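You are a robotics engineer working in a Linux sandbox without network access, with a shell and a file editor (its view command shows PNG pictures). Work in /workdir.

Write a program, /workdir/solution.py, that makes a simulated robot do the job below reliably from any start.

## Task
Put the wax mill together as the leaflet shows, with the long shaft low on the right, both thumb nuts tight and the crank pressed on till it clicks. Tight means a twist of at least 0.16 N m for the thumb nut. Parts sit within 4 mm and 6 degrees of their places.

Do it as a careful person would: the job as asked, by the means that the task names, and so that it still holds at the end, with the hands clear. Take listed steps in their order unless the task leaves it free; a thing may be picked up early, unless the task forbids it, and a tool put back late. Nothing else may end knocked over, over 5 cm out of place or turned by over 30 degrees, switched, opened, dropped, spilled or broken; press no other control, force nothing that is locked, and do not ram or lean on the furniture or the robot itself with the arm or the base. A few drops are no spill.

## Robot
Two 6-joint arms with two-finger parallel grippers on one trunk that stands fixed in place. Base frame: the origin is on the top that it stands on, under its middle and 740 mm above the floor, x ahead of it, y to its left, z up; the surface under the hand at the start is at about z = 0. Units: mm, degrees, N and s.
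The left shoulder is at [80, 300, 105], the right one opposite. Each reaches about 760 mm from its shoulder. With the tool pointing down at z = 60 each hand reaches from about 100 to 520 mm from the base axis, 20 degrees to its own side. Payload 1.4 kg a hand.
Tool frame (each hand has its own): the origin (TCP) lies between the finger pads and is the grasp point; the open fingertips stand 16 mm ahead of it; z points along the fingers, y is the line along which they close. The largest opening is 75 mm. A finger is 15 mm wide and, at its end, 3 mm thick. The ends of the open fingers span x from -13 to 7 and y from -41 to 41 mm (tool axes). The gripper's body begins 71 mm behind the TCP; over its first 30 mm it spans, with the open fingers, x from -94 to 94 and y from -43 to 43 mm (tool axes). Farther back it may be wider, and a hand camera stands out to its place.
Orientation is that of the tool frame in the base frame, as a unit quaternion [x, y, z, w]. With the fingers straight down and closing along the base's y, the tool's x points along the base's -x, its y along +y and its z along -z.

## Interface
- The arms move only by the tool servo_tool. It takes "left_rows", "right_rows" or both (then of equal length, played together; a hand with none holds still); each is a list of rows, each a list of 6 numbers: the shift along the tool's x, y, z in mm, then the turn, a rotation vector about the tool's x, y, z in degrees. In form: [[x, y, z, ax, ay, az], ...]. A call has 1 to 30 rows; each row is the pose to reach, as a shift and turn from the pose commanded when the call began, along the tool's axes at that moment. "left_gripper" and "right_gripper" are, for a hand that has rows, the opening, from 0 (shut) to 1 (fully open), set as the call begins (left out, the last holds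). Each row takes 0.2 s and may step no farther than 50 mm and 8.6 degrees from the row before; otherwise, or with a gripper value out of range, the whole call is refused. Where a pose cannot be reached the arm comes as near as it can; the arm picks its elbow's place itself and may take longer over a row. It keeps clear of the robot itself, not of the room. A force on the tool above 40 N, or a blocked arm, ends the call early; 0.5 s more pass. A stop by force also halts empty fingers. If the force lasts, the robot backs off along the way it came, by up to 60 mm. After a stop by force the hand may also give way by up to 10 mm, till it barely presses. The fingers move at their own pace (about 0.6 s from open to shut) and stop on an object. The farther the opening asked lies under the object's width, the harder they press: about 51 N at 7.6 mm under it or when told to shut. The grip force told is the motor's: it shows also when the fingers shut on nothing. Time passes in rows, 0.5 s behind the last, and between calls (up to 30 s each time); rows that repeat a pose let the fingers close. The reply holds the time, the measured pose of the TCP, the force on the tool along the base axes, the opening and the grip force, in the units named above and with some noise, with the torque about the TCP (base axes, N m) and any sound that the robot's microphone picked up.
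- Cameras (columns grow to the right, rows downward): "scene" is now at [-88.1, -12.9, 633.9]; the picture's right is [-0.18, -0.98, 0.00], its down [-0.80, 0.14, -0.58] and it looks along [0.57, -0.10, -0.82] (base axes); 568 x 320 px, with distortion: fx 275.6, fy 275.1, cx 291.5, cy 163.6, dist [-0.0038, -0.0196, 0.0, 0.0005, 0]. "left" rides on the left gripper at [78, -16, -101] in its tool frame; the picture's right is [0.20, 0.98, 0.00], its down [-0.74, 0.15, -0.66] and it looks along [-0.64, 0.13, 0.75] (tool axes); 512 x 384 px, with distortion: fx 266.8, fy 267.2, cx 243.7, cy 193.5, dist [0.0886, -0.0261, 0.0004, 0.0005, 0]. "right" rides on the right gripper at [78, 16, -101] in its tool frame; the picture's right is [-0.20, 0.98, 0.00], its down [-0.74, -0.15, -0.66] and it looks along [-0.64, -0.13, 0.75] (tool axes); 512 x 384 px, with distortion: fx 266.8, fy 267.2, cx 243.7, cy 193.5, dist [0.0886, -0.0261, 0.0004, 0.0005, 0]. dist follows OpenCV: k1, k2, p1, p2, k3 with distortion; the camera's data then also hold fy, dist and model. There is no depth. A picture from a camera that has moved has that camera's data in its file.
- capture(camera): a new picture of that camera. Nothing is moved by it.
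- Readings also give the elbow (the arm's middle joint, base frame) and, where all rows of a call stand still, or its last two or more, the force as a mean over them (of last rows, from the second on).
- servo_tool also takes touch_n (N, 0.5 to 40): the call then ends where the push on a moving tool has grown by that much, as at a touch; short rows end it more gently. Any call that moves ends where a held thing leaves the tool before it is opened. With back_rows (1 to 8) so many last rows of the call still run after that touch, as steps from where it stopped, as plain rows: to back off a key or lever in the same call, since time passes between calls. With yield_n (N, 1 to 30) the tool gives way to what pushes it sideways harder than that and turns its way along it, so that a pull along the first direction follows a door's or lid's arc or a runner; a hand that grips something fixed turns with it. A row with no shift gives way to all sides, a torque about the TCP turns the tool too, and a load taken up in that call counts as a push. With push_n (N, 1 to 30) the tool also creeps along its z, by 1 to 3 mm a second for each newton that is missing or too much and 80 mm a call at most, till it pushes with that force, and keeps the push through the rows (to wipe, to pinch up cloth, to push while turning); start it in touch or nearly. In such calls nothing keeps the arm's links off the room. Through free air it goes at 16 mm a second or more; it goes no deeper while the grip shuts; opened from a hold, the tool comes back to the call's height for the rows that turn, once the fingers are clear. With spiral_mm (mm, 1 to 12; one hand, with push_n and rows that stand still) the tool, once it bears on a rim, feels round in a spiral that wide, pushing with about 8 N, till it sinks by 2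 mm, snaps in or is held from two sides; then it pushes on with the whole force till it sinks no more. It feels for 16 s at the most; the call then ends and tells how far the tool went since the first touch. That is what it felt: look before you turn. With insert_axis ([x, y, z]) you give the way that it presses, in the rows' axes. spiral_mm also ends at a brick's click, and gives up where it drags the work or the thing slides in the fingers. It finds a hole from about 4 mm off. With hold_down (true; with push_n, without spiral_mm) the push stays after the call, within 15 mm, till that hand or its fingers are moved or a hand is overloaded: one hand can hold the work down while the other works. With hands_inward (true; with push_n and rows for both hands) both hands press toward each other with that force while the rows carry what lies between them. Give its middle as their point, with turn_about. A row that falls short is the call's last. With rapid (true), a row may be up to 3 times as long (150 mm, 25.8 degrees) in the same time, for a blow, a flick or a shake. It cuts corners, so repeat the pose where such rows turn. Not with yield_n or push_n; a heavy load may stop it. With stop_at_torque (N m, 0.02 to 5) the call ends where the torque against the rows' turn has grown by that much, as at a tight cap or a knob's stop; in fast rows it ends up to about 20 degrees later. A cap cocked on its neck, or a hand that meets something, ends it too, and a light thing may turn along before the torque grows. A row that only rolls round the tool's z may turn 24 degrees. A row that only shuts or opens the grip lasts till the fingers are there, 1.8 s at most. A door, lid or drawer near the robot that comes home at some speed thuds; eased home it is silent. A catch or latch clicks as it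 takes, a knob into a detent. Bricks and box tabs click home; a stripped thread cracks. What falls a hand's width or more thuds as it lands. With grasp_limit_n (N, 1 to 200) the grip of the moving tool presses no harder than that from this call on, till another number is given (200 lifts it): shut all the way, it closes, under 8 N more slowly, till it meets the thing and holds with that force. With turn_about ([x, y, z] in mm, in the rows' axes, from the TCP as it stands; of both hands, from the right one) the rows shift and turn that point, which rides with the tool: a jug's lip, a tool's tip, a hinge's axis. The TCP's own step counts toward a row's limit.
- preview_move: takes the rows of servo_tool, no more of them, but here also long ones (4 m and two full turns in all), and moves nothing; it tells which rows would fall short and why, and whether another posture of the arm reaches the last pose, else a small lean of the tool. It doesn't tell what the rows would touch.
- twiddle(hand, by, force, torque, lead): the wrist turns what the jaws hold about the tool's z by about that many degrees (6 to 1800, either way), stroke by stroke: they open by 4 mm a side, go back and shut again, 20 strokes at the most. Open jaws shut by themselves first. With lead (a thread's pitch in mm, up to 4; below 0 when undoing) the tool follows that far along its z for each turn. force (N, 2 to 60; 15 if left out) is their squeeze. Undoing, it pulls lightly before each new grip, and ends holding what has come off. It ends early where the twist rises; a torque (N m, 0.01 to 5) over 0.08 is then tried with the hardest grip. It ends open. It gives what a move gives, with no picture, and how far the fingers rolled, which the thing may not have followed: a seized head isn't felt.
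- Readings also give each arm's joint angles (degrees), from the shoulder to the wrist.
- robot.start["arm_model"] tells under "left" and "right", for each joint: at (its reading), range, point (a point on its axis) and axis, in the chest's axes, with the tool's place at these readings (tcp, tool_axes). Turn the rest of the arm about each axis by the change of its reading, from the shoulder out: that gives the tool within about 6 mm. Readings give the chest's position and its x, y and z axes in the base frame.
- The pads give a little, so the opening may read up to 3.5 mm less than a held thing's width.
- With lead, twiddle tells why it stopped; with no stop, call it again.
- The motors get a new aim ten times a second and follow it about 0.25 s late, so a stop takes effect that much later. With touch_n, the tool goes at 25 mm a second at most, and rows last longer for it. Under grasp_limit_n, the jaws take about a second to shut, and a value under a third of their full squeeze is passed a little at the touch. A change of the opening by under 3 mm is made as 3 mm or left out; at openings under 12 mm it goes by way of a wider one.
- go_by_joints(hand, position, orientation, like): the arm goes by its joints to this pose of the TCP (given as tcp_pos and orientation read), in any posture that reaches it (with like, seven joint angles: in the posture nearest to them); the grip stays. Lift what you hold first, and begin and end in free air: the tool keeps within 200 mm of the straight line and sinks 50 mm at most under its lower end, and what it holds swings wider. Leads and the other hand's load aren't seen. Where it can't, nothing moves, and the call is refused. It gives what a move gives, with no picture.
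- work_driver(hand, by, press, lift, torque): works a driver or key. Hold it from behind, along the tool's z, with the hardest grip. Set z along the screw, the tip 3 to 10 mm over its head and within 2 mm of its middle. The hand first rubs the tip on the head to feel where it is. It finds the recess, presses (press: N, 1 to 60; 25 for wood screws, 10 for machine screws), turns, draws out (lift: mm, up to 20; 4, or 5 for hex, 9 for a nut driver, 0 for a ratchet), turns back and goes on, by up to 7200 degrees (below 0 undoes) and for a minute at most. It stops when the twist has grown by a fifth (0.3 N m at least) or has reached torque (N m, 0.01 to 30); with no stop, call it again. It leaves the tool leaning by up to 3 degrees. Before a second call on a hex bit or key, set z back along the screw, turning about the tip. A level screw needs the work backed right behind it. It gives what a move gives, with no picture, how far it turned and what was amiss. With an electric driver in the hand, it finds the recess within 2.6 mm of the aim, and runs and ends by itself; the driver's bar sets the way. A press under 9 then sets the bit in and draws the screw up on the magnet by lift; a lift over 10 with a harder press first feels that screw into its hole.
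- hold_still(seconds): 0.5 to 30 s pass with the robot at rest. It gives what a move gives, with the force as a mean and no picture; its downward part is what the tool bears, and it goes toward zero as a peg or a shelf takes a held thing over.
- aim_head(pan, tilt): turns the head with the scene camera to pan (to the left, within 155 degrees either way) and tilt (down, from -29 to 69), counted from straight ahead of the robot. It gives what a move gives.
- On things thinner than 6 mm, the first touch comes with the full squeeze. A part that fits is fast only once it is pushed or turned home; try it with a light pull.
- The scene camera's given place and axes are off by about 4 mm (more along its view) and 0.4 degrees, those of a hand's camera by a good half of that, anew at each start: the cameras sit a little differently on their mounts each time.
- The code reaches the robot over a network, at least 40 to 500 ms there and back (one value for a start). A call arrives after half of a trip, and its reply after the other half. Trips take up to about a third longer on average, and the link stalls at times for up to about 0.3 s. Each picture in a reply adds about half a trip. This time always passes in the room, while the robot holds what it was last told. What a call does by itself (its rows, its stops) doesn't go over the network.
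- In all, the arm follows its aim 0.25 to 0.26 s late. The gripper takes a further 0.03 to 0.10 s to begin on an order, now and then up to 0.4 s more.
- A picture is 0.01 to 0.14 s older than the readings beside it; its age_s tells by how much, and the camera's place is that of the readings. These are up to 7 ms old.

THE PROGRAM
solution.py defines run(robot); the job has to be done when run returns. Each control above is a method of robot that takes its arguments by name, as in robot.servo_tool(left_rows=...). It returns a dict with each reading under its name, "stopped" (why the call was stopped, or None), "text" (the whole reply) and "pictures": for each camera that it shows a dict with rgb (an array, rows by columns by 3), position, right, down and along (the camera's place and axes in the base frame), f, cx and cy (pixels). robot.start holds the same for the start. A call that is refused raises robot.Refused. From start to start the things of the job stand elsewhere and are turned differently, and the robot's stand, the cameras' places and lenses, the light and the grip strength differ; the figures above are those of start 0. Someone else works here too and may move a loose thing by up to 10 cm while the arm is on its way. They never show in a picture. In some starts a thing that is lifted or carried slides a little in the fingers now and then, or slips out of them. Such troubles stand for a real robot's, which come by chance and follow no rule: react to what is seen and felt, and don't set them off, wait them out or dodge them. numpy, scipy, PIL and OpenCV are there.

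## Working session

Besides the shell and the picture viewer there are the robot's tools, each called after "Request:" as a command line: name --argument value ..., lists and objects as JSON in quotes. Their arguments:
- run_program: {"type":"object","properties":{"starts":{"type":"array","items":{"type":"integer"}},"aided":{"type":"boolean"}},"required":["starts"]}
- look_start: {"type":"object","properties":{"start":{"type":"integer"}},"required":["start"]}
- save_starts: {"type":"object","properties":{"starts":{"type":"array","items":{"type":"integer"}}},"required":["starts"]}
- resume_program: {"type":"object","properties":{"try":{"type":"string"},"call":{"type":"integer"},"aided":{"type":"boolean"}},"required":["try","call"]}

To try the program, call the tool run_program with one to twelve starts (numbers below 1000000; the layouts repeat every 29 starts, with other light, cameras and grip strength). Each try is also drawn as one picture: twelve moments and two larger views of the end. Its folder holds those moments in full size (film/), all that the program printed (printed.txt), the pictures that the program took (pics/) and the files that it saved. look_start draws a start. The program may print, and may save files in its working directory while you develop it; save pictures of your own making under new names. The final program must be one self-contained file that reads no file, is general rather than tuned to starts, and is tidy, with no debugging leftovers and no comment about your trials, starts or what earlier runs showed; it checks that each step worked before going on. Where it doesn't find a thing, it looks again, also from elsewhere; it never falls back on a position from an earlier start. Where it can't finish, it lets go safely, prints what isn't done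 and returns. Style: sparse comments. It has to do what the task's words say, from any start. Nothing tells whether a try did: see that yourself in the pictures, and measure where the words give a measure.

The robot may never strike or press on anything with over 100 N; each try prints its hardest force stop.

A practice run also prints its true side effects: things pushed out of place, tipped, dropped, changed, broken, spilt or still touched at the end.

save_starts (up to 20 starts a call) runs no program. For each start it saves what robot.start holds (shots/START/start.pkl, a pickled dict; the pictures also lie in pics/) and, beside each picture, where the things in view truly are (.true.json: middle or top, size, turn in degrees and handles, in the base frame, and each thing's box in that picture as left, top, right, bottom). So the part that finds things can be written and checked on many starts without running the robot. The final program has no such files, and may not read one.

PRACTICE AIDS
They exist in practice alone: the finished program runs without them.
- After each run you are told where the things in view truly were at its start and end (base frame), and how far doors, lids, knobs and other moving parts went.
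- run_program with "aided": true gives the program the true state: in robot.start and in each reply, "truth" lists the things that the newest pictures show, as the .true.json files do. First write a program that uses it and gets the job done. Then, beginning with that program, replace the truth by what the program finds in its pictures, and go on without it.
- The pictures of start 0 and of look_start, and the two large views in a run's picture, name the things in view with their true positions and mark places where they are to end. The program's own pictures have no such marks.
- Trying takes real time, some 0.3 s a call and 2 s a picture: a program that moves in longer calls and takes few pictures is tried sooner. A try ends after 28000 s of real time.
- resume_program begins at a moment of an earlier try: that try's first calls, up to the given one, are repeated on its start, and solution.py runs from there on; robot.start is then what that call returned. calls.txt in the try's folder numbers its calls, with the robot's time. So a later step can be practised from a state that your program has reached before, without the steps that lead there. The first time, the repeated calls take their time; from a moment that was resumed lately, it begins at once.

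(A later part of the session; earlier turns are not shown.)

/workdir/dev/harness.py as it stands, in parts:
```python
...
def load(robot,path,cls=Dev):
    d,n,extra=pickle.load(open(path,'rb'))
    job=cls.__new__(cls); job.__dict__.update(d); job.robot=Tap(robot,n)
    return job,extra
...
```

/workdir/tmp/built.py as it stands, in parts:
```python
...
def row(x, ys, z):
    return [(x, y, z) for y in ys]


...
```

View /workdir/tmp/a.png

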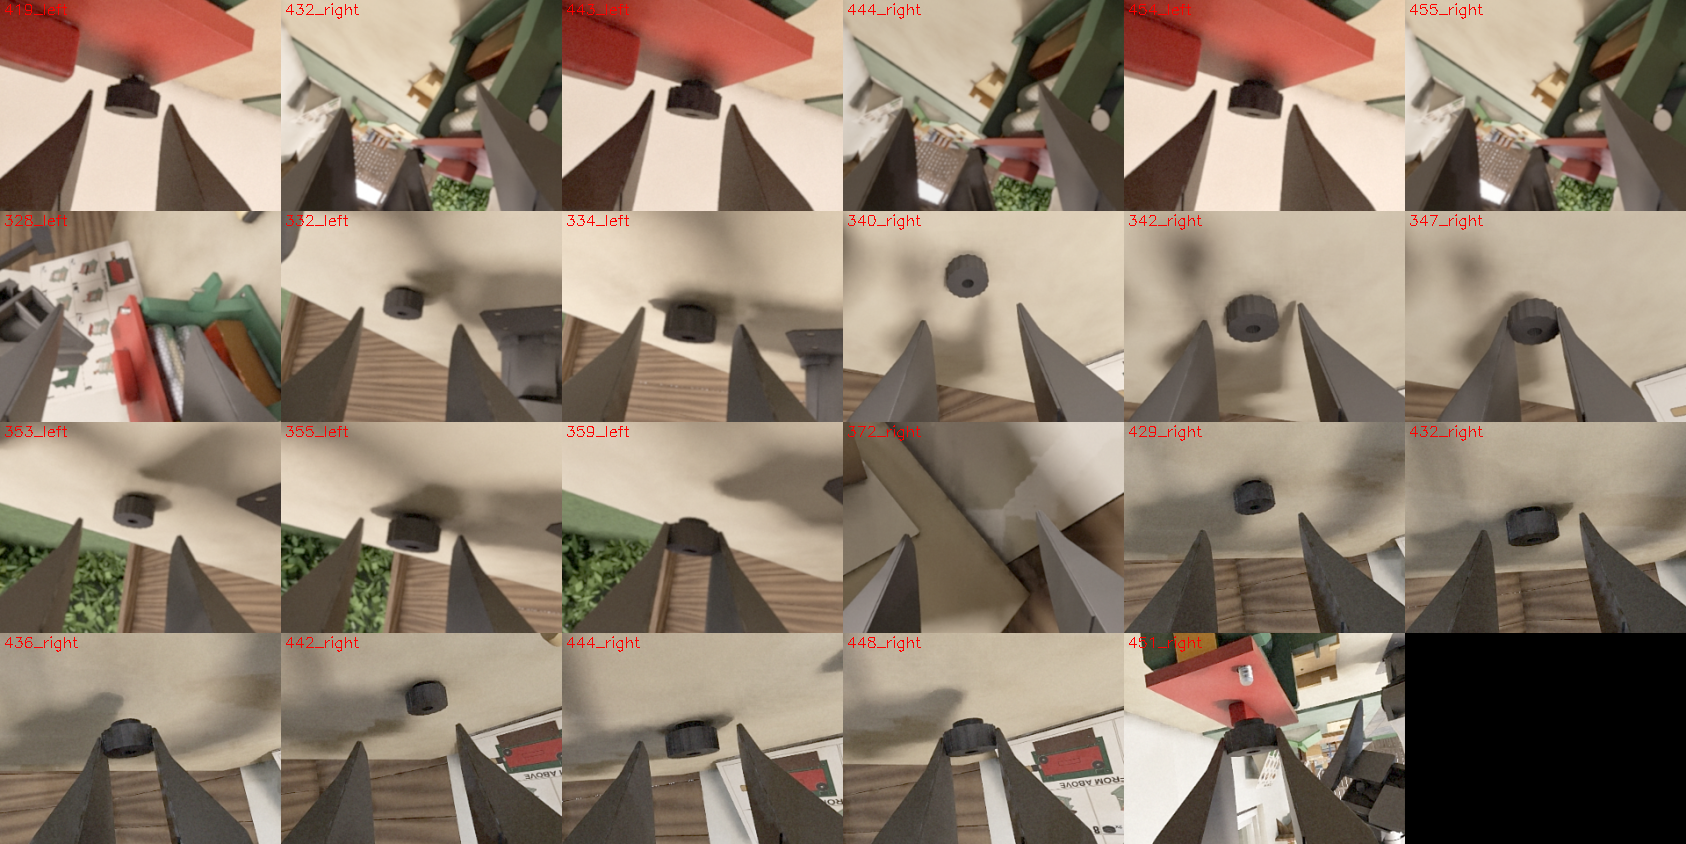

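```bash
cd /workdir && cmp solution.py tmp/fallback_037.py && echo same && cat tmp/t.py && ls runs | grep 037 && ls runs/037_start1016 runs/037_start1016/film
```

```text
same
import cv2,glob,numpy as np
ims=[]
for r in sorted(glob.glob('/workdir/runs/037_start*')):
    p=sorted(glob.glob(r+'/film/*.png'))
    p=[q for q in p if 'end' not in q.split('/')[-1]][-1]
    im=cv2.imread(p); h,w=im.shape[:2]
    b,g,rr=[im[...,k].astype(int) for k in range(3)]
    red=(rr>1.9*g)&(rr>1.9*b)&(rr>90); red[:,:w//4]=0; red[:,3*w//4:]=0
    n,lab,st,c=cv2.connectedComponentsWithStats(np.uint8(red)); x,y=c[1+st[1:,4].argmax()].astype(int); s=w//9
    crop=cv2.copyMakeBorder(im,2*s,2*s,2*s,2*s,0)[y+2*s-s//2:y+2*s+s,x+s+s//6:x+3*s+s//6]
    crop=cv2.resize(crop,(400,300),interpolation=cv2.INTER_CUBIC); cv2.putText(crop,r[-4:],(4,18),0,.6,(0,0,255),2); ims.append(crop)
print(im.shape,p)
cv2.imwrite('/workdir/tmp/a.png',np.vstack([np.hstack(ims[i:i+4]) for i in range(0,12,4)]))
037_start1016
037_start1017
037_start1019
037_start1021
037_start1026
037_start1028
037_start1030
037_start1033
037_start1034
037_start1035
037_start1037
037_start1044
runs/037_start1016:
calls.txt
film
film.png
pics
printed.txt
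solution.py

runs/037_start1016/film:
00_0s.png
01_49s.png
02_114s.png
03_183s.png
04_286s.png
05_430s.png
06_665s.png
07_821s.png
08_1015s.png
09_1145s.png
10_1417s.png
11_1701s.png
```

View /workdir/runs/037_start1016/film.png

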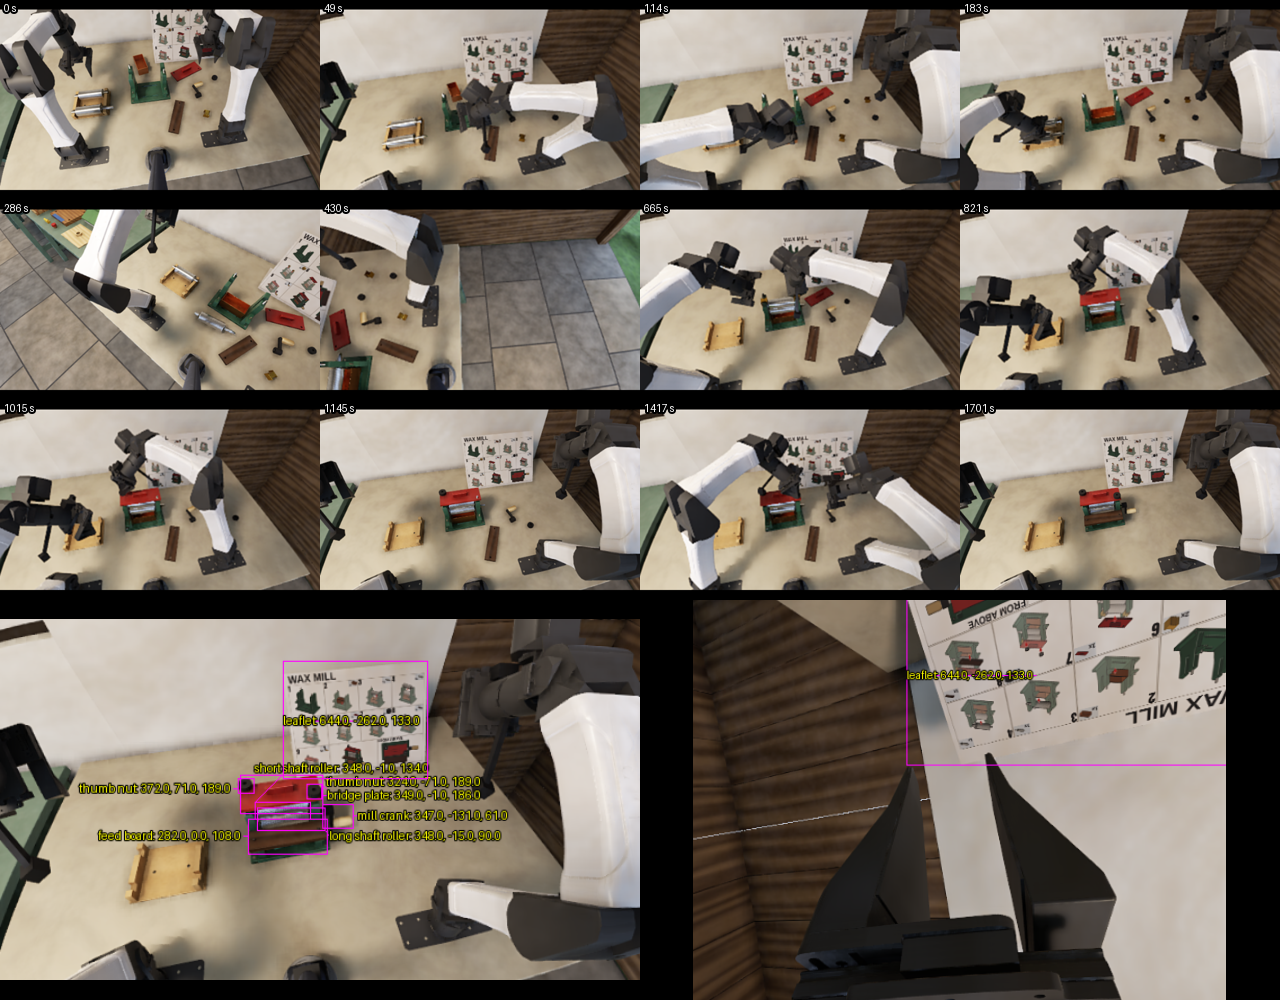

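```bash
cd /workdir && python3 -c "
import cv2,glob
for r in sorted(glob.glob('runs/037_start*')):
    print(r, cv2.imread(r+'/film.png').shape, cv2.imread(sorted(glob.glob(r+'/film/*.png'))[-1]).shape, sorted(glob.glob(r+'/pics/*.png'))[-2:])
"; tail -n 30 runs/037_start1016/printed.txt
```

```text
runs/037_start1016 (1000, 1280, 3) (400, 640, 3) ['runs/037_start1016/pics/754_right.png', 'runs/037_start1016/pics/763_right.png']
runs/037_start1017 (1000, 1280, 3) (400, 640, 3) ['runs/037_start1017/pics/768_right.png', 'runs/037_start1017/pics/777_right.png']
runs/037_start1019 (1000, 1280, 3) (400, 640, 3) ['runs/037_start1019/pics/650_right.png', 'runs/037_start1019/pics/659_right.png']
runs/037_start1021 (1000, 1280, 3) (400, 640, 3) ['runs/037_start1021/pics/662_right.png', 'runs/037_start1021/pics/670_right.png']
runs/037_start1026 (1000, 1280, 3) (400, 640, 3) ['runs/037_start1026/pics/704_right.png', 'runs/037_start1026/pics/706_right.png']
runs/037_start1028 (1000, 1280, 3) (400, 640, 3) ['runs/037_start1028/pics/611_right.png', 'runs/037_start1028/pics/620_right.png']
runs/037_start1030 (1000, 1280, 3) (400, 640, 3) ['runs/037_start1030/pics/655_right.png', 'runs/037_start1030/pics/664_right.png']
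runs/037_start1033 (1000, 1280, 3) (400, 640, 3) ['runs/037_start1033/pics/662_right.png', 'runs/037_start1033/pics/664_right.png']
runs/037_start1034 (1000, 1280, 3) (400, 640, 3) ['runs/037_start1034/pics/691_right.png', 'runs/037_start1034/pics/693_right.png']
runs/037_start1035 (1000, 1280, 3) (400, 640, 3) ['runs/037_start1035/pics/658_right.png', 'runs/037_start1035/pics/668_right.png']
runs/037_start1037 (1000, 1280, 3) (400, 640, 3) ['runs/037_start1037/pics/729_right.png', 'runs/037_start1037/pics/731_right.png']
runs/037_start1044 (1000, 1280, 3) (400, 640, 3) ['runs/037_start1044/pics/635_right.png', 'runs/037_start1044/pics/645_right.png']
Trying again: the long has slid in the fingers.
Trying again: the long is not where it was.
Trying again: the block slipped out of the fingers.
Trying again: the nut slipped out of the fingers.
Trying again: the nut slipped out of the fingers.
Trying again: the nut slipped out of the fingers.
The mill is assembled.
```

```bash
cd /workdir && cat > tmp/t.py <<'EOF'
import cv2,glob,numpy as np
ims=[]
for r in sorted(glob.glob('/workdir/runs/037_start*')):
    im=cv2.imread(sorted(glob.glob(r+'/film/*.png'))[-1])
    crop=cv2.resize(im[100:310,170:450],(480,360),interpolation=cv2.INTER_CUBIC)
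    cv2.putText(crop,r[-4:],(4,20),0,.7,(0,0,255),2); ims.append(crop)
cv2.imwrite('/workdir/tmp/ends.png',np.vstack([np.hstack(ims[i:i+3]) for i in range(0,12,3)]))
EOF
python3 tmp/t.py && ls -l tmp/ends.png; for r in runs/037_start*; do echo "== $r"; cat $r/printed.txt; grep -n -i -E "thud|left the|leaves|slip|crack" $r/calls.txt | cut -c1-220 | head; done; head -n 5 runs/037_start1016/calls.txt | cut -c1-250
```

```text
-rw-r--r-- 1 agent agent 2149923 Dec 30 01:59 tmp/ends.png
== runs/037_start1016
Trying again: the long has slid in the fingers.
Trying again: the long is not where it was.
Trying again: the block slipped out of the fingers.
Trying again: the nut slipped out of the fingers.
Trying again: the nut slipped out of the fingers.
Trying again: the nut slipped out of the fingers.
The mill is assembled.
== runs/037_start1017
Trying again: the bridge is not where it was.
Trying again: the nut slipped out of the fingers.
Trying again: the nut slipped out of the fingers.
The mill is assembled.
== runs/037_start1019
The mill is assembled.
== runs/037_start1021
The mill is assembled.
== runs/037_start1026
Trying again: the bridge could not be lined up.
The mill is assembled.
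== runs/037_start1028
The mill is assembled.
== runs/037_start1030
The mill is assembled.
== runs/037_start1033
The mill is assembled.
== runs/037_start1034
Trying again: the long has slid in the fingers.
The mill is assembled.
== runs/037_start1035
The mill is assembled.
== runs/037_start1037
The mill is assembled.
== runs/037_start1044
Trying again: the long has slid in the fingers.
The mill is assembled.
1 2.9 s servo_tool
2 5.9 s servo_tool
3 7.4 s aim_head
4 7.8 s capture
5 17.9 s servo_tool
```

View /workdir/tmp/ends.png

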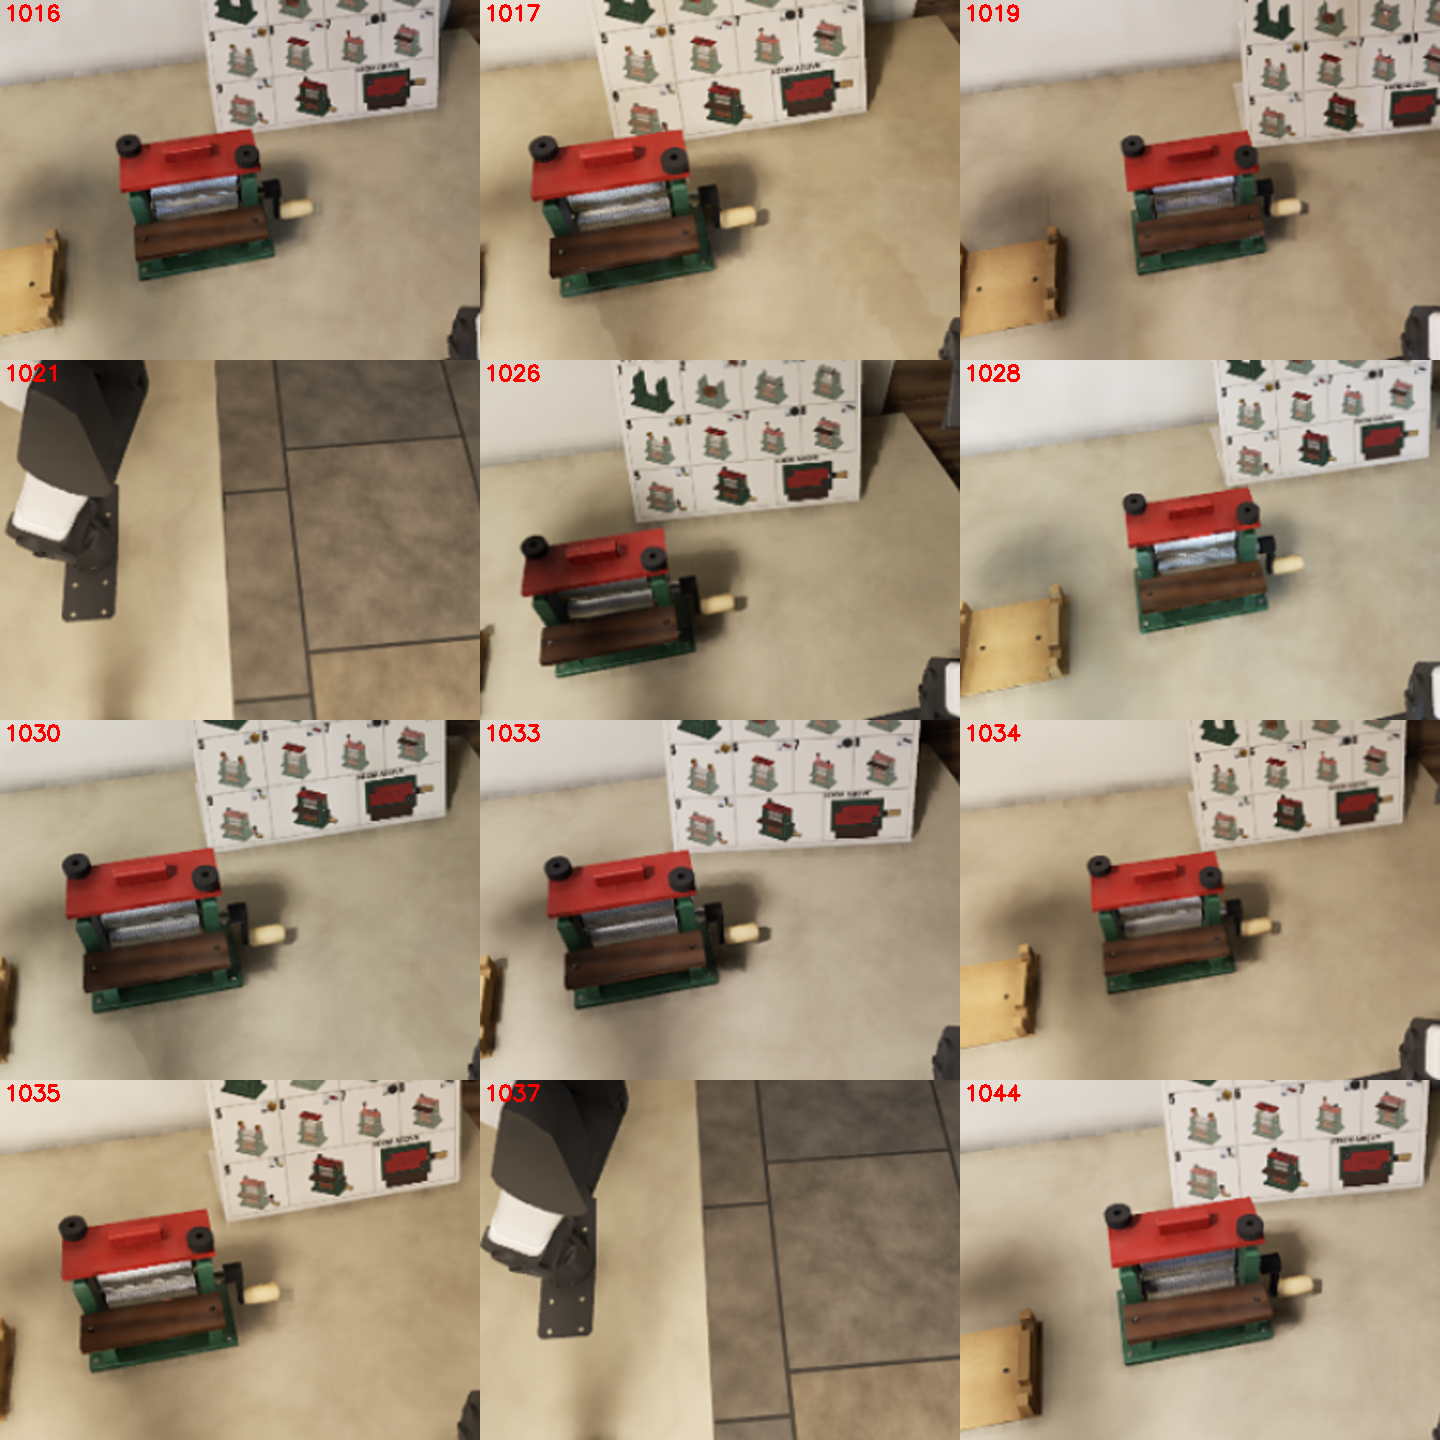

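View /workdir/runs/037_start1021/film.png

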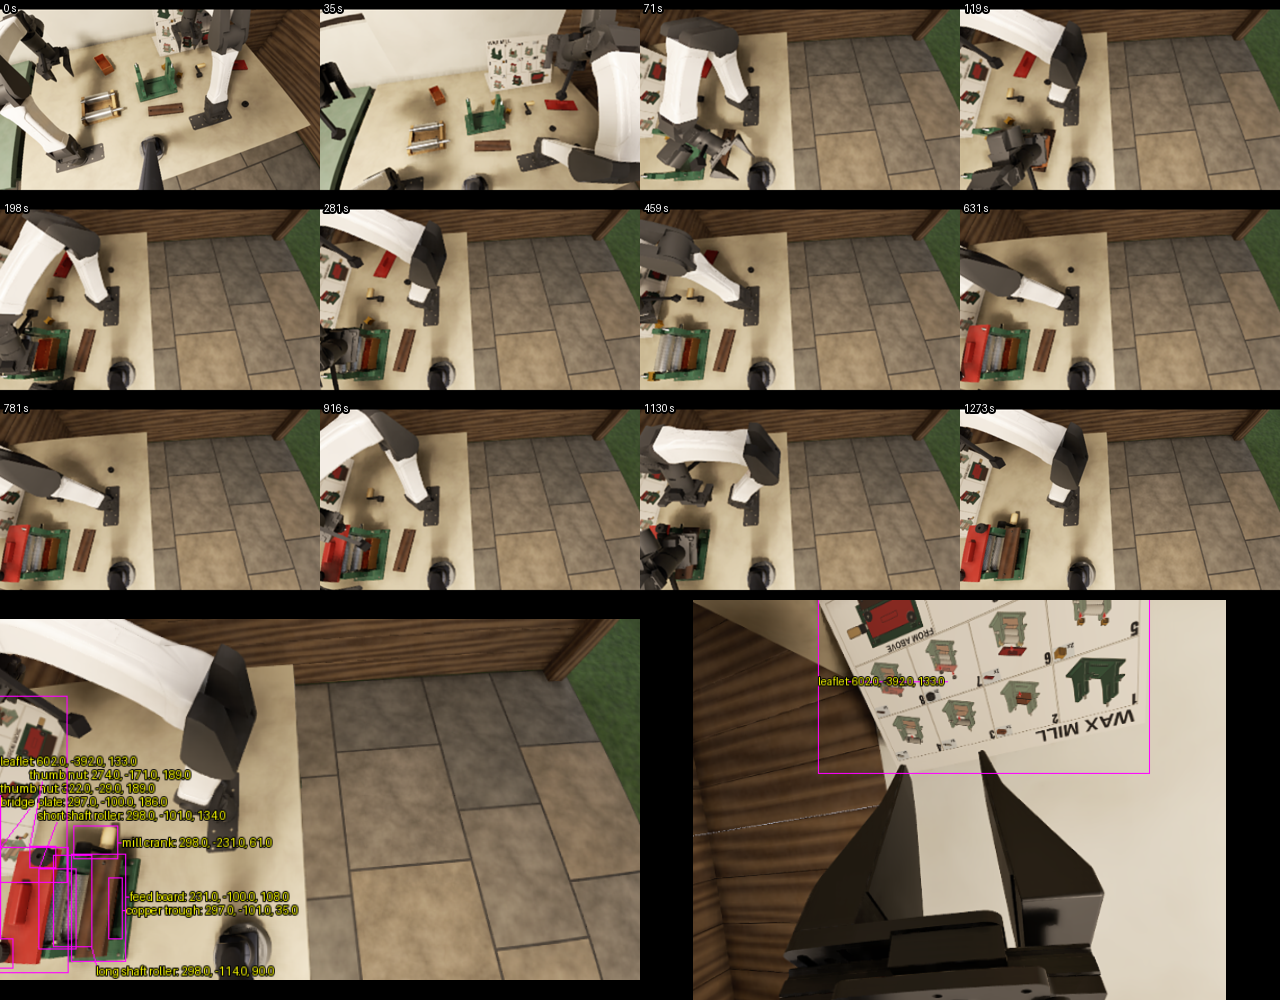

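View /workdir/runs/037_start1037/film.png

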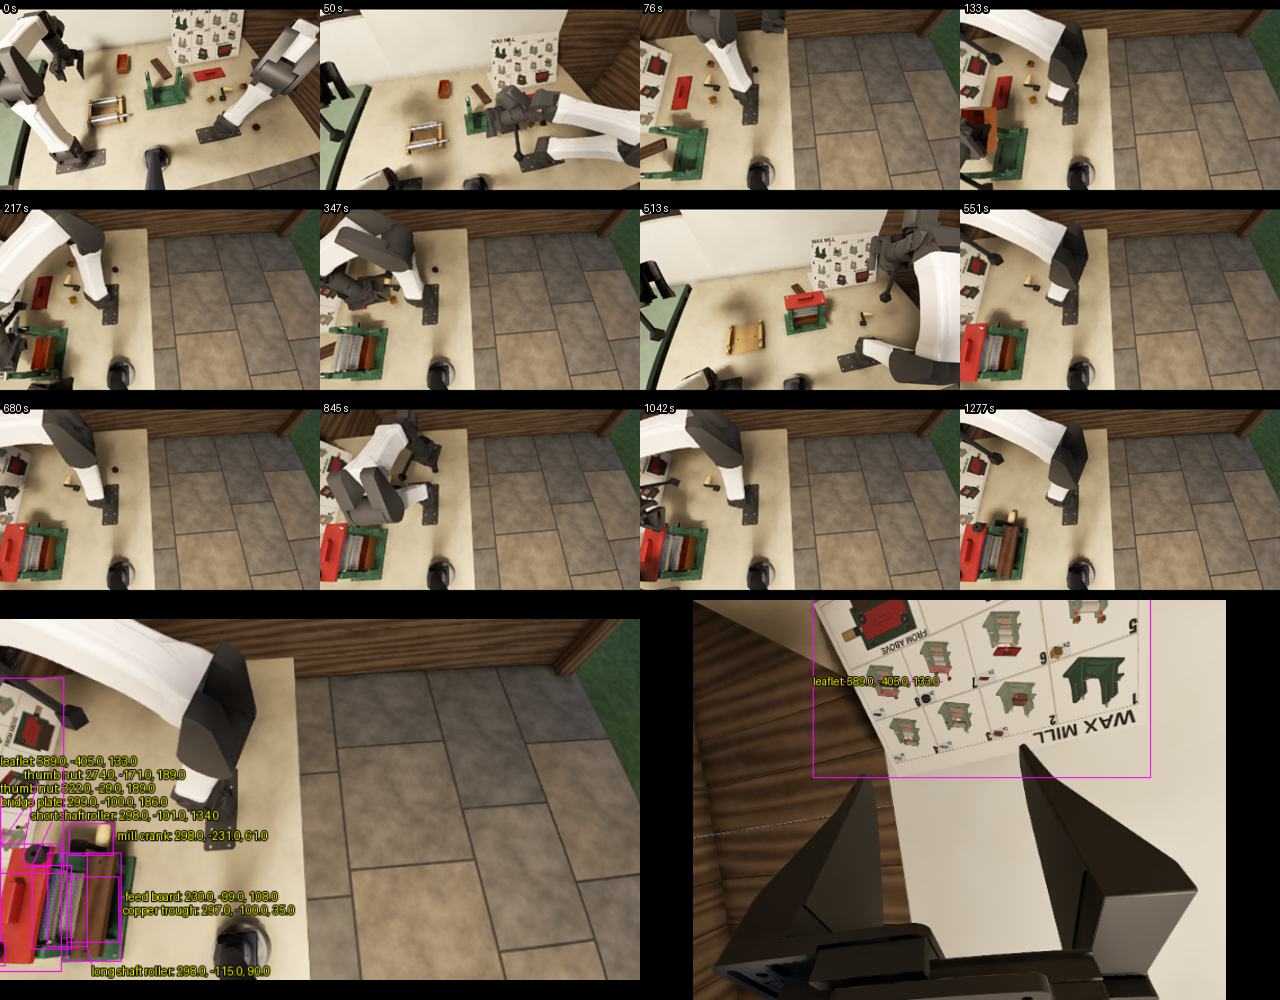

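```bash
cd /workdir && grep -n "^def \|^class \|^    def " solution.py | tail -n 70; sed -n '/^def run/,$p' solution.py; ls runs/037_start1016/pics | head -n 80 | tr '\n' ' '; cat runs/037_start1016/pics/$(ls runs/037_start1016/pics | grep json | sed -n 20p)
```

```text
1530:    def spot(self, view, kind, tumbled, but=None):
1548:    def spot_leaflet(self, view):
1563:    def sunk(self, shape, T, things, depth):
1568:    def add(self, kind, T, view):
1584:    def take_in(self, view, kind):
1595:    def scan(self, view):
1606:    def scan_by_head(self, pan, tilt):
1610:    def vantage(self, arms, X, dislike, distances=(200, 260, 320), but=(), busy=()):
1640:    def look_from(self, place):
1649:    def track(self, views, thing, doubts, least=0.3, rivals=()):
1681:    def search(self, kind):
1720:def sample_points(thing, T, count=8):
1725:class Handler(Finder):
1726:    def calibrate(self, arm):
1746:    def look_at_mill(self, arm):
1754:    def nearest_sighting(self, view, thing):
1761:    def confirm(self, arm, thing, close):
1781:    def stays(self, arm, thing, turn, close):
1788:    def pick(self, thing, side):
1806:    def close_on(self, arm, thing, turn, grasp):
1824:    def inspect(self, arm, pressing=False):
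1840:    def check_shaft(self, thing, views):
1855:    def carry(self, thing, T, step=12.0):
1858:    def align(self, thing, approach, k, within=0.7):
1872:    def post_watch(self, thing, approach):
1891:    def bring(self, thing, approach):
1907:    def press(self, arm, *stops, step=5.0, **options):
1911:    def relax(self, arm):
1914:    def loose_hold(self, thing):
1920:    def let_go(self, thing, exits):
1925:    def leave(self, arm, thing, exits):
1931:    def lay_down(self, thing, approach):
1956:def seat(kind, side):
1964:class Job(Handler):
1965:    def survey(self):
1973:    def find_all(self):
1978:    def miss(self, thing, side):
1987:    def sits(self, thing, side):
1993:    def views_of(self, thing, X, across=np.zeros(3)):
2002:    def look_from_afar(self, thing):
2008:    def choose(self, kind, side):
2024:    def fetch(self, thing, side):
2036:    def shortfall(self, thing, approach):
2039:    def nudge(self, thing, approach, advance):
2050:    def lower(self, thing, approach, short):
2064:    def feel_round(self, thing, approach):
2070:    def insert(self, thing, approach, short):
2082:    def set_in(self, thing, approach):
2087:    def check_seat(self, thing, side, arm):
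2101:    def expect(self, thing):
2109:    def stroke(self, thing, height, first, last, step=8):
2116:    def stroke_angle(self, thing):
2119:    def start_nut(self, thing, approach):
2133:    def caught(self, thing):
2141:    def tighten(self, thing, side, arm):
2170:    def wring(self, arm, thing):
2176:    def reach_back(self, arm, thing, height, look):
2184:    def turn_nut(self, arm, thing, height, torque, slow):
2193:    def press_on(self, thing, approach):
2217:    def spin(self, thing):
2222:    def on_shaft(self, spin, play):
2225:    def winding(self, thing, angle):
2253:    def wind(self, arm, way):
2272:    def hang(self, thing, side, arm):
2294:    def fit(self, kind, side):
2309:    def recover(self):
2324:    def persist(self, step, *arguments):
2342:    def report(self, trouble):
2345:    def work(self):
2357:def run(robot):
def run(robot):
    Job(robot).work()
000_left.json 000_left.png 000_right.json 000_right.png 000_scene.json 000_scene.png 005_scene.json 005_scene.png 008_left.json 008_left.png 011_left.json 011_left.png 014_left.json 014_left.png 018_right.json 018_right.png 021_right.json 021_right.png 024_right.json 024_right.png 028_left.json 028_left.png 031_left.json 031_left.png 036_left.json 036_left.png 039_left.json 039_left.png 047_left.json 047_left.png 049_left.json 049_left.png 054_left.json 054_left.png 060_left.json 060_left.png 061_right.json 061_right.png 063_left.json 063_left.png 064_right.json 064_right.png 067_left.json 067_left.png 068_right.json 068_right.png 070_left.json 070_left.png 071_right.json 071_right.png 074_left.json 074_left.png 075_right.json 075_right.png 077_left.json 077_left.png 078_right.json 078_right.png 081_left.json 081_left.png 082_right.json 082_right.png 085_left.json 085_left.png 086_right.json 086_right.png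 091_left.json 091_left.png 092_right.json 092_right.png 096_left.json 096_left.png 098_left.json 098_left.png 103_left.json 103_left.png 107_left.json 107_left.png 108_right.json 108_right.png {"position": [159.5, 120.3, 120.7], "right": [0.9873, 0.1561, 0.0292], "down": [0.0317, -0.3739, 0.9269], "along": [0.1557, -0.9142, -0.3741], "f": 266.8, "cx": 243.7, "cy": 193.5, "fy": 267.2, "dist": [0.0886, -0.0261, 0.0004, 0.0005, 0], "model": "radial", "age_s": 0.03}
```

```bash
cd /workdir && sed -n '1931,1962p;2024,2035p;2087,2100p;2294,2356p' solution.py; awk '$2>=175 && $2<=330' runs/037_start1016/calls.txt | tr '\n' ';'
cat > tmp/t2.py <<'EOF'
import cv2,glob,numpy as np,os
r='/workdir/runs/037_start1016'
t={int(l.split()[0]):float(l.split()[1]) for l in open(r+'/calls.txt') if l.split()[0].isdigit()}
ims=[]
for p in sorted(glob.glob(r+'/pics/*.png')):
    n=int(os.path.basename(p)[:3])
    if 178<=t.get(n,0)<=290:
        im=cv2.resize(cv2.imread(p),(320,240)); cv2.putText(im,os.path.basename(p)[:-4]+' %.0fs'%t[n],(4,18),0,.55,(0,0,255),2); ims.append(im)
while len(ims)%5: ims.append(np.zeros_like(ims[0]))
cv2.imwrite('/workdir/tmp/roller.png',np.vstack([np.hstack(ims[i:i+5]) for i in range(0,len(ims),5)]))
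ims=[cv2.imread(q+'/film.png')[700:980,0:520] for q in sorted(glob.glob('/workdir/runs/037_start*'))]
cv2.imwrite('/workdir/tmp/labels.png',np.vstack([np.hstack(ims[i:i+3]) for i in range(0,12,3)]))
EOF
python3 tmp/t2.py
```

```text
    def lay_down(self, thing, approach):
        arm = thing.hand
        self.attempt = arm, approach.way[2] @ inv(thing.T)
        self.go(arm, approach.way[0] @ inv(thing.T))
        self.inspect(arm, True)
        arm.way_out = [arm.true()]
        self.press(arm, shifted(arm.true(), -EZ * (lowest(thing.kind, self.place(thing)) + 3)), touch_n=20)
        self.let_go(thing, approach.exits)
        rest = on_table(thing.kind, thing.T)
        if norm(rotvec(rest @ inv(thing.T))) > 20:
            self.upset(thing)
        self.lay(thing, rest, 4, 5)
        self.attempt = None


# ---------------------------------------------------------------- the job

STEPS = [("trough", 1), ("long", 1), ("short", 1), ("block", 1), ("block", -1), ("bridge", 1),
         ("nut", 1), ("nut", -1), ("board", 1), ("crank", 1)]
STROKE, THREAD_PITCH = 100, 1.25
TIGHT, TIGHT_ENOUGH = 0.33, 0.24
FEATHER_GRIP, LIGHT_GRIP, FIRM_GRIP = 8, 15, 45
HANDLE = np.array([HANDLE_X, -46, 0])


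def seat(kind, side):
    """Where a part belongs in the mill."""
    at = dict(trough=(0, 0, BASE_TOP), long=(0, 0, SHAFT_Z), short=(0, 0, SHAFT_Z + 44),
              block=(0, side * CHEEK_Y, BLOCK_Z), bridge=(0, 0, BRIDGE_Z), board=(PIN_X, 0, BRACKET_TOP),
              nut=(side * STUD_X, side * CHEEK_Y, NUT_Z), crank=(0, SHOULDER_Y, SHAFT_Z))
    return pose(at[kind], rot(EY * 90 * (kind == "crank")))

    def fetch(self, thing, side):
        """Takes a part so that it can be fitted, laying it down in between where that is needed."""
        for _ in range(6):
            self.pick(thing, side)
            thing.plan = self.plan(thing, side)
            if thing.plan.approach.frame:
                return thing.plan.approach
            self.lay_down(thing, thing.plan.approach)
        raise Trouble(f"the {thing.kind} could not be taken the right way")

    # ------------------------------------------------------------ parts that are set in

    def check_seat(self, thing, side, arm):
        """Makes sure that a part which was let go sits in its place."""
        home = self.frame.T @ pose(EY * self.miss(thing, side)[1]) @ seat(thing.kind, side)
        self.attach(thing, home, [1] * 6)
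        views = self.look_at_mill(arm) if arm else []
        if not (views and any(self.track(views, thing, SHAKES)) and self.sits(thing, side)):
            self.attach(thing, home, [1] * 6)
            self.expect(thing)
        if not self.sits(thing, side):
            thing.placed, thing.refits = False, thing.refits + 1
            raise Trouble(f"the {thing.kind} does not sit in its place")
        if thing.kind == "long" and not self.check_shaft(thing, views):
            self.check_shaft(thing, self.views_of(thing, apply(home, row(0, (-88, -98, -108), 0)), home[:3, 1]))

    def fit(self, kind, side):
        begin = dict(nut=self.start_nut, crank=self.press_on).get(kind, self.set_in)
        complete = dict(nut=self.tighten, crank=self.hang).get(kind, self.check_seat)
        thing, arm = self.choose(kind, side), None
        if thing.refits and not thing.placed:
            thing.placed, thing.refits = self.sits(thing, side), thing.refits + 1
        if not thing.placed:
            approach = self.fetch(thing, side)
            arm = thing.hand
            self.bring(thing, approach)
            begin(thing, approach)
        complete(thing, side, arm)
        self.attach(thing, thing.T, [0.7] * 6)
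        thing.fitted = True

    def recover(self):
        """Gets both hands free and into the open."""
        for arm in self.arms:
            if not arm.load and arm.squeeze > 3 and arm.opening > 1:
                self.grip(arm, arm.opening + 12)
            try:
                self.withdraw(arm)
            except Trouble:
                if thing := arm.load:
                    approach = thing.plan.approach
                    thing.placed = bool(approach.frame) and norm((self.place(thing) - approach.way[2])[:3, 3]) < 12
                    self.let_go(thing, BACK_OUT)
            if arm.load:
                self.lay_down(arm.load, self.plan(arm.load, 1, stopover=True).approach)

    def persist(self, step, *arguments):
        """Tries a step until it works, shunning what failed; now and then the loose parts are sought anew."""
        for attempt in range(10):
            self.attempt = None
            try:
                self.recover()
                if attempt % 4 == 3 and arguments:
                    for thing in [t for t in self.things if t.kind in TAKEN and lowest(t.kind, t.T) < 4]:
                        self.forget(thing)
                    self.find_all()
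                step(*arguments)
                return True
            except (Trouble, np.linalg.LinAlgError) as trouble:
                self.report(trouble)
                if self.attempt:
                    self.attempt[0].shunned.append(self.attempt[1])
        return False

    def report(self, trouble):
        print(f"Trying again: {trouble}.")

    def work(self):
        done = 0
        if self.persist(self.survey):
            while done < len(STEPS) and self.persist(self.fit, *STEPS[done]):
                done += 1
        self.persist(lambda: [self.park(arm) for arm in self.arms])
        print("Not done: " + ", ".join(kind for kind, _ in STEPS[done:]) if STEPS[done:] else "The mill is assembled.")


TAKEN = {kind for kind, _ in STEPS}


75 176.7 s servo_tool;76 177.2 s capture;77 179.8 s servo_tool;78 181.7 s servo_tool;79 183.3 s servo_tool;80 183.7 s capture;81 192.7 s servo_tool;82 198.3 s servo_tool;83 198.8 s capture;84 199.7 s capture;85 211.1 s servo_tool;86 217.9 s servo_tool;87 218.3 s capture;88 222.5 s servo_tool;89 224.6 s servo_tool;90 225.9 s servo_tool;91 227.6 s servo_tool;92 250.4 s servo_tool;93 255.1 s servo_tool;94 255.5 s capture;95 263.8 s servo_tool;96 264.2 s capture;97 269.9 s servo_tool;98 275.1 s servo_tool;99 276.6 s aim_head;100 277.0 s capture;101 281.1 s aim_head;102 281.5 s capture;103 285.2 s aim_head;104 285.6 s capture;105 290.2 s aim_head;106 290.8 s capture;107 295.5 s servo_tool;108 295.9 s capture;109 304.3 s servo_tool;110 309.8 s servo_tool;111 310.3 s capture;112 315.0 s servo_tool;113 315.5 s capture;114 318.9 s servo_tool;115 320.4 s servo_tool;116 320.9 s capture;117 327.7 s servo_tool;
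```

View /workdir/tmp/roller.png

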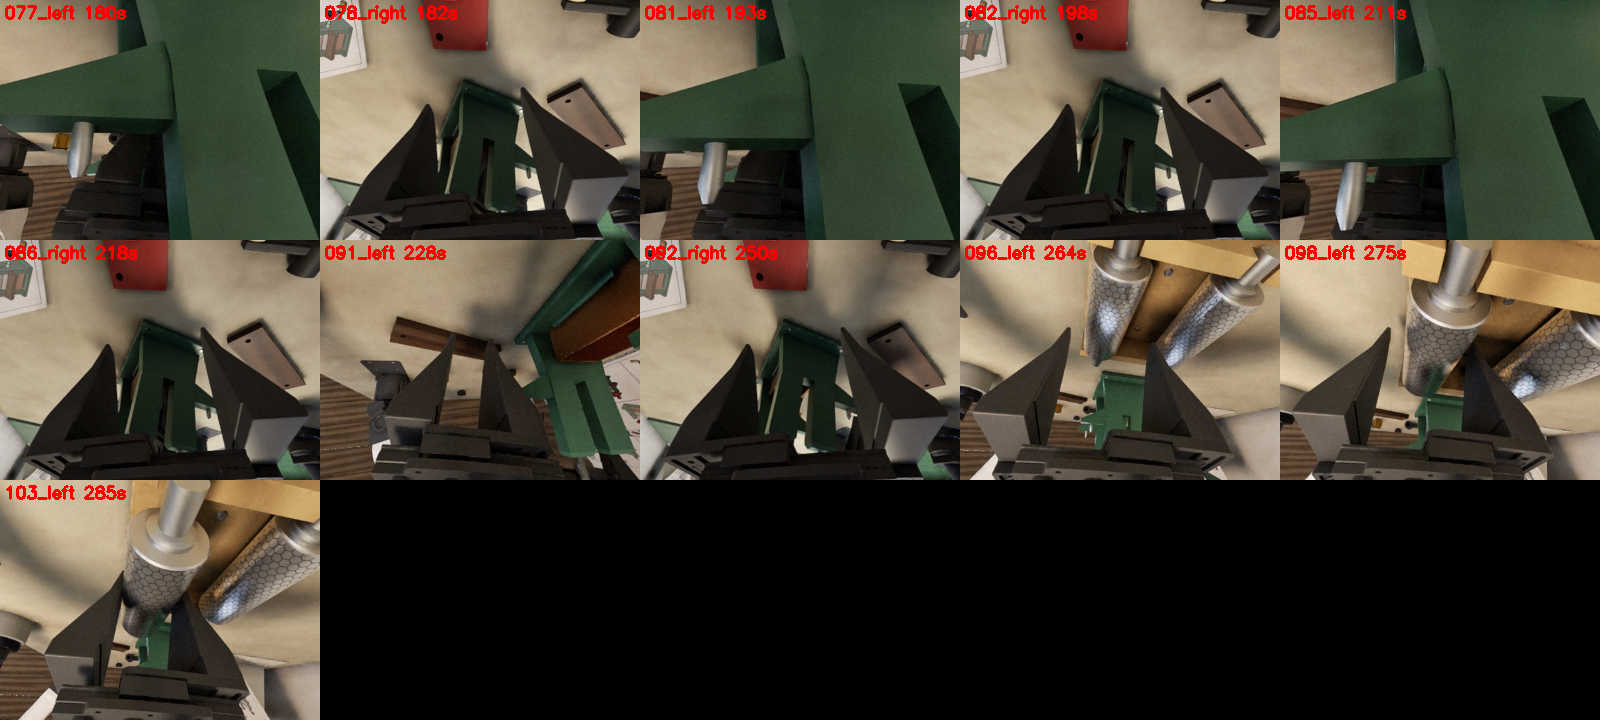

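View /workdir/tmp/labels.png

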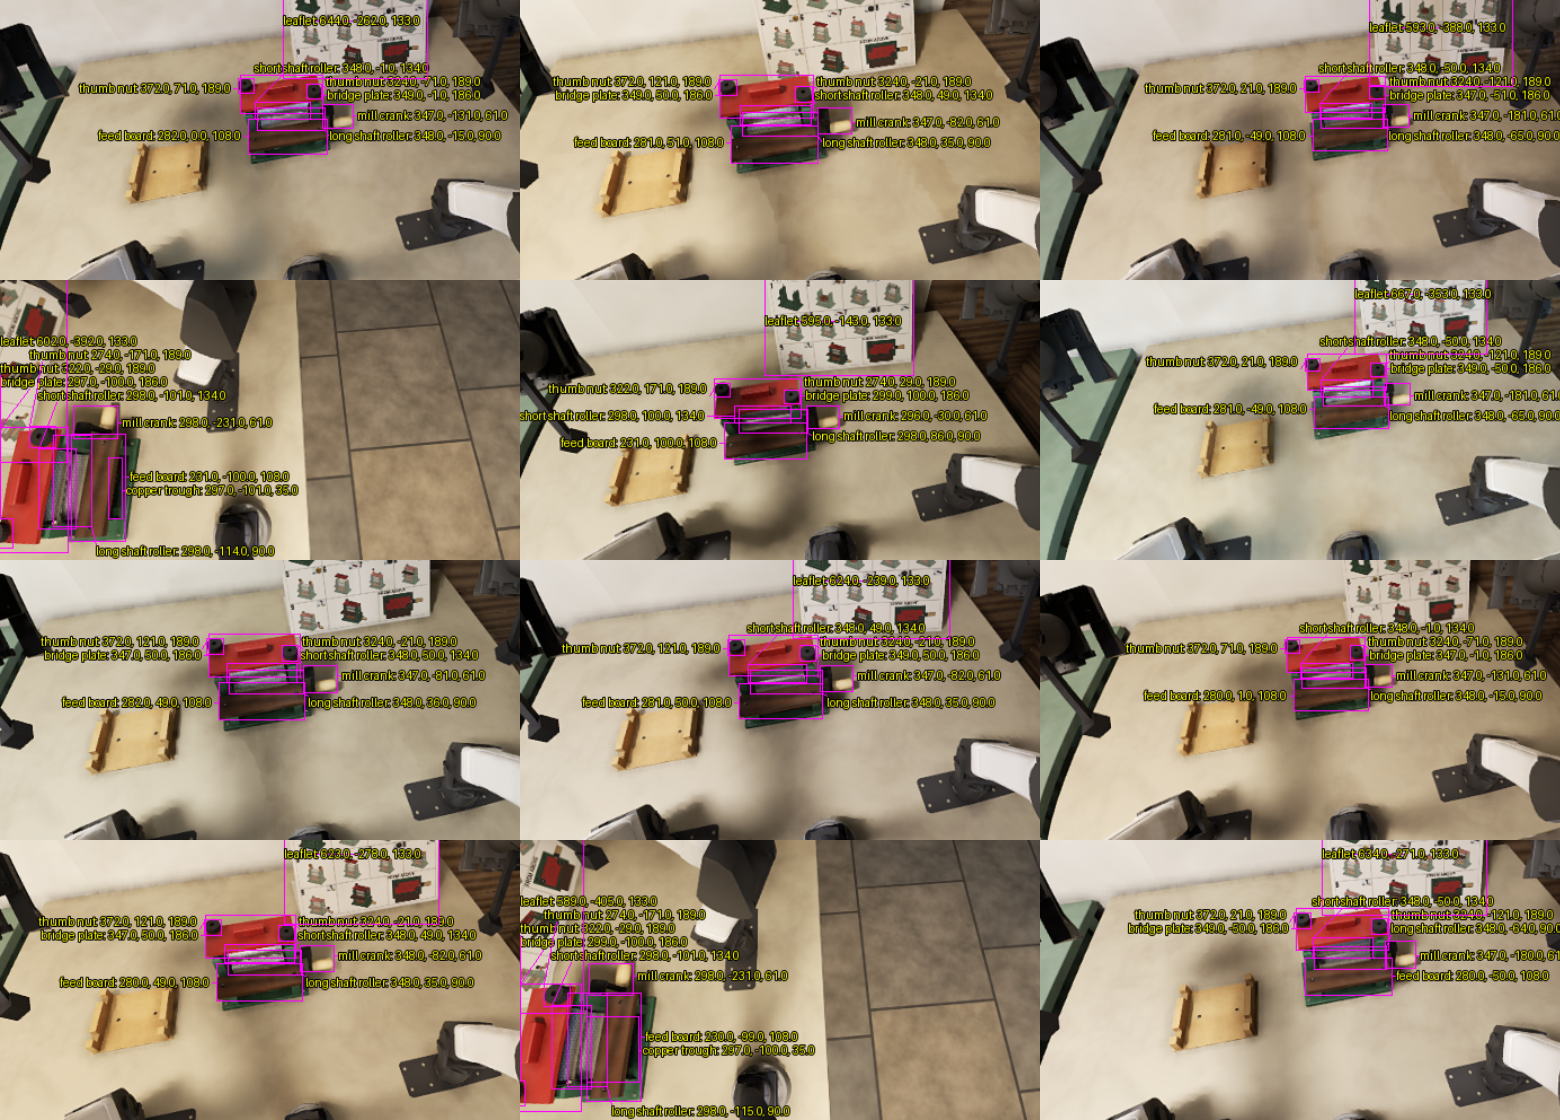

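```bash
cd /workdir && cat > tmp/t2.py <<'EOF'
import cv2,glob,numpy as np,os,json
r='/workdir/runs/037_start1016'
ims=[]
for p in sorted(glob.glob(r+'/pics/*.png')):
    n=int(os.path.basename(p)[:3])
    if 104<=n<=165:
        im=cv2.resize(cv2.imread(p),(320,240)); cv2.putText(im,os.path.basename(p)[:-4],(4,18),0,.55,(0,0,255),2); ims.append(im)
while len(ims)%5: ims.append(np.zeros_like(ims[0]))
cv2.imwrite('/workdir/tmp/roller.png',np.vstack([np.hstack(ims[i:i+5]) for i in range(0,len(ims),5)]))

mill={1016:(348,0),1017:(348,50),1019:(348,-50),1021:(298,-100),1026:(298,100),1028:(348,-50),1030:(348,50),1033:(348,50),1034:(348,0),1035:(348,50),1037:(298,-100),1044:(348,-50)}
def proj(c,X):
    d=np.array(X,float)-c['position']; z=d@np.array(c['along'])
    return (c['cx']+c['f']*(d@np.array(c['right']))/z, c['cy']+c['f']*(d@np.array(c['down']))/z, z)
def best(r,X,size,col):
    out=[]
    for p in sorted(glob.glob(r+'/pics/*.png')):
        c=json.load(open(p[:-4]+'.json')); u,v,z=proj(c,X)
        if z<60: continue
        im=cv2.imread(p); h,w=im.shape[:2]; s=int(size*c['f']/z)+2
        if not(s<u<w-s and s<v<h-s): continue
        hsv=cv2.cvtColor(im[int(v)-s:int(v)+s,int(u)-s:int(u)+s],cv2.COLOR_BGR2HSV)
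        out.append((p,u,v,z,col(hsv).mean(),c))
    return out
brass=lambda h:(h[...,0]>12)&(h[...,0]<30)&(h[...,1]>140)&(h[...,2]>45)
copper=lambda h:(h[...,0]>3)&(h[...,0]<14)&(h[...,1]>170)&(h[...,2]>35)
rows=[]
for k,(x,y) in mill.items():
    r=f'/workdir/runs/037_start{k}'; row=[]
    for X,size,col,wide in [((x,y+71,160),14,brass,60),((x,y-71,160),14,brass,60),((x,y,35),30,copper,110)]:
        o=[q for q in best(r,X,size,col) if q[4]>0.13]
        if not o: row.append(np.zeros((240,240,3),np.uint8)); continue
        p,u,v,z,_,c=o[-1]; s=int(wide*c['f']/z); im=cv2.copyMakeBorder(cv2.imread(p),s,s,s,s,0)
        im=cv2.resize(im[int(v):int(v)+2*s,int(u):int(u)+2*s],(240,240),interpolation=cv2.INTER_CUBIC)
        im=np.uint8(255*(im/255.)**.75)
        cv2.putText(im,f'{k} {os.path.basename(p)[:-4]}',(4,16),0,.5,(0,0,255),2); row.append(im)
    rows.append(np.hstack(row))
cv2.imwrite('/workdir/tmp/hidden.png',np.vstack([np.hstack(rows[i:i+2]) for i in range(0,12,2)]))
EOF
python3 tmp/t2.py; ls -l tmp/hidden.png tmp/roller.png
```

```text
-rw-r--r-- 1 agent agent 2939759 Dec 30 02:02 tmp/hidden.png
-rw-r--r-- 1 agent agent 2954697 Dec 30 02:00 tmp/roller.png
```

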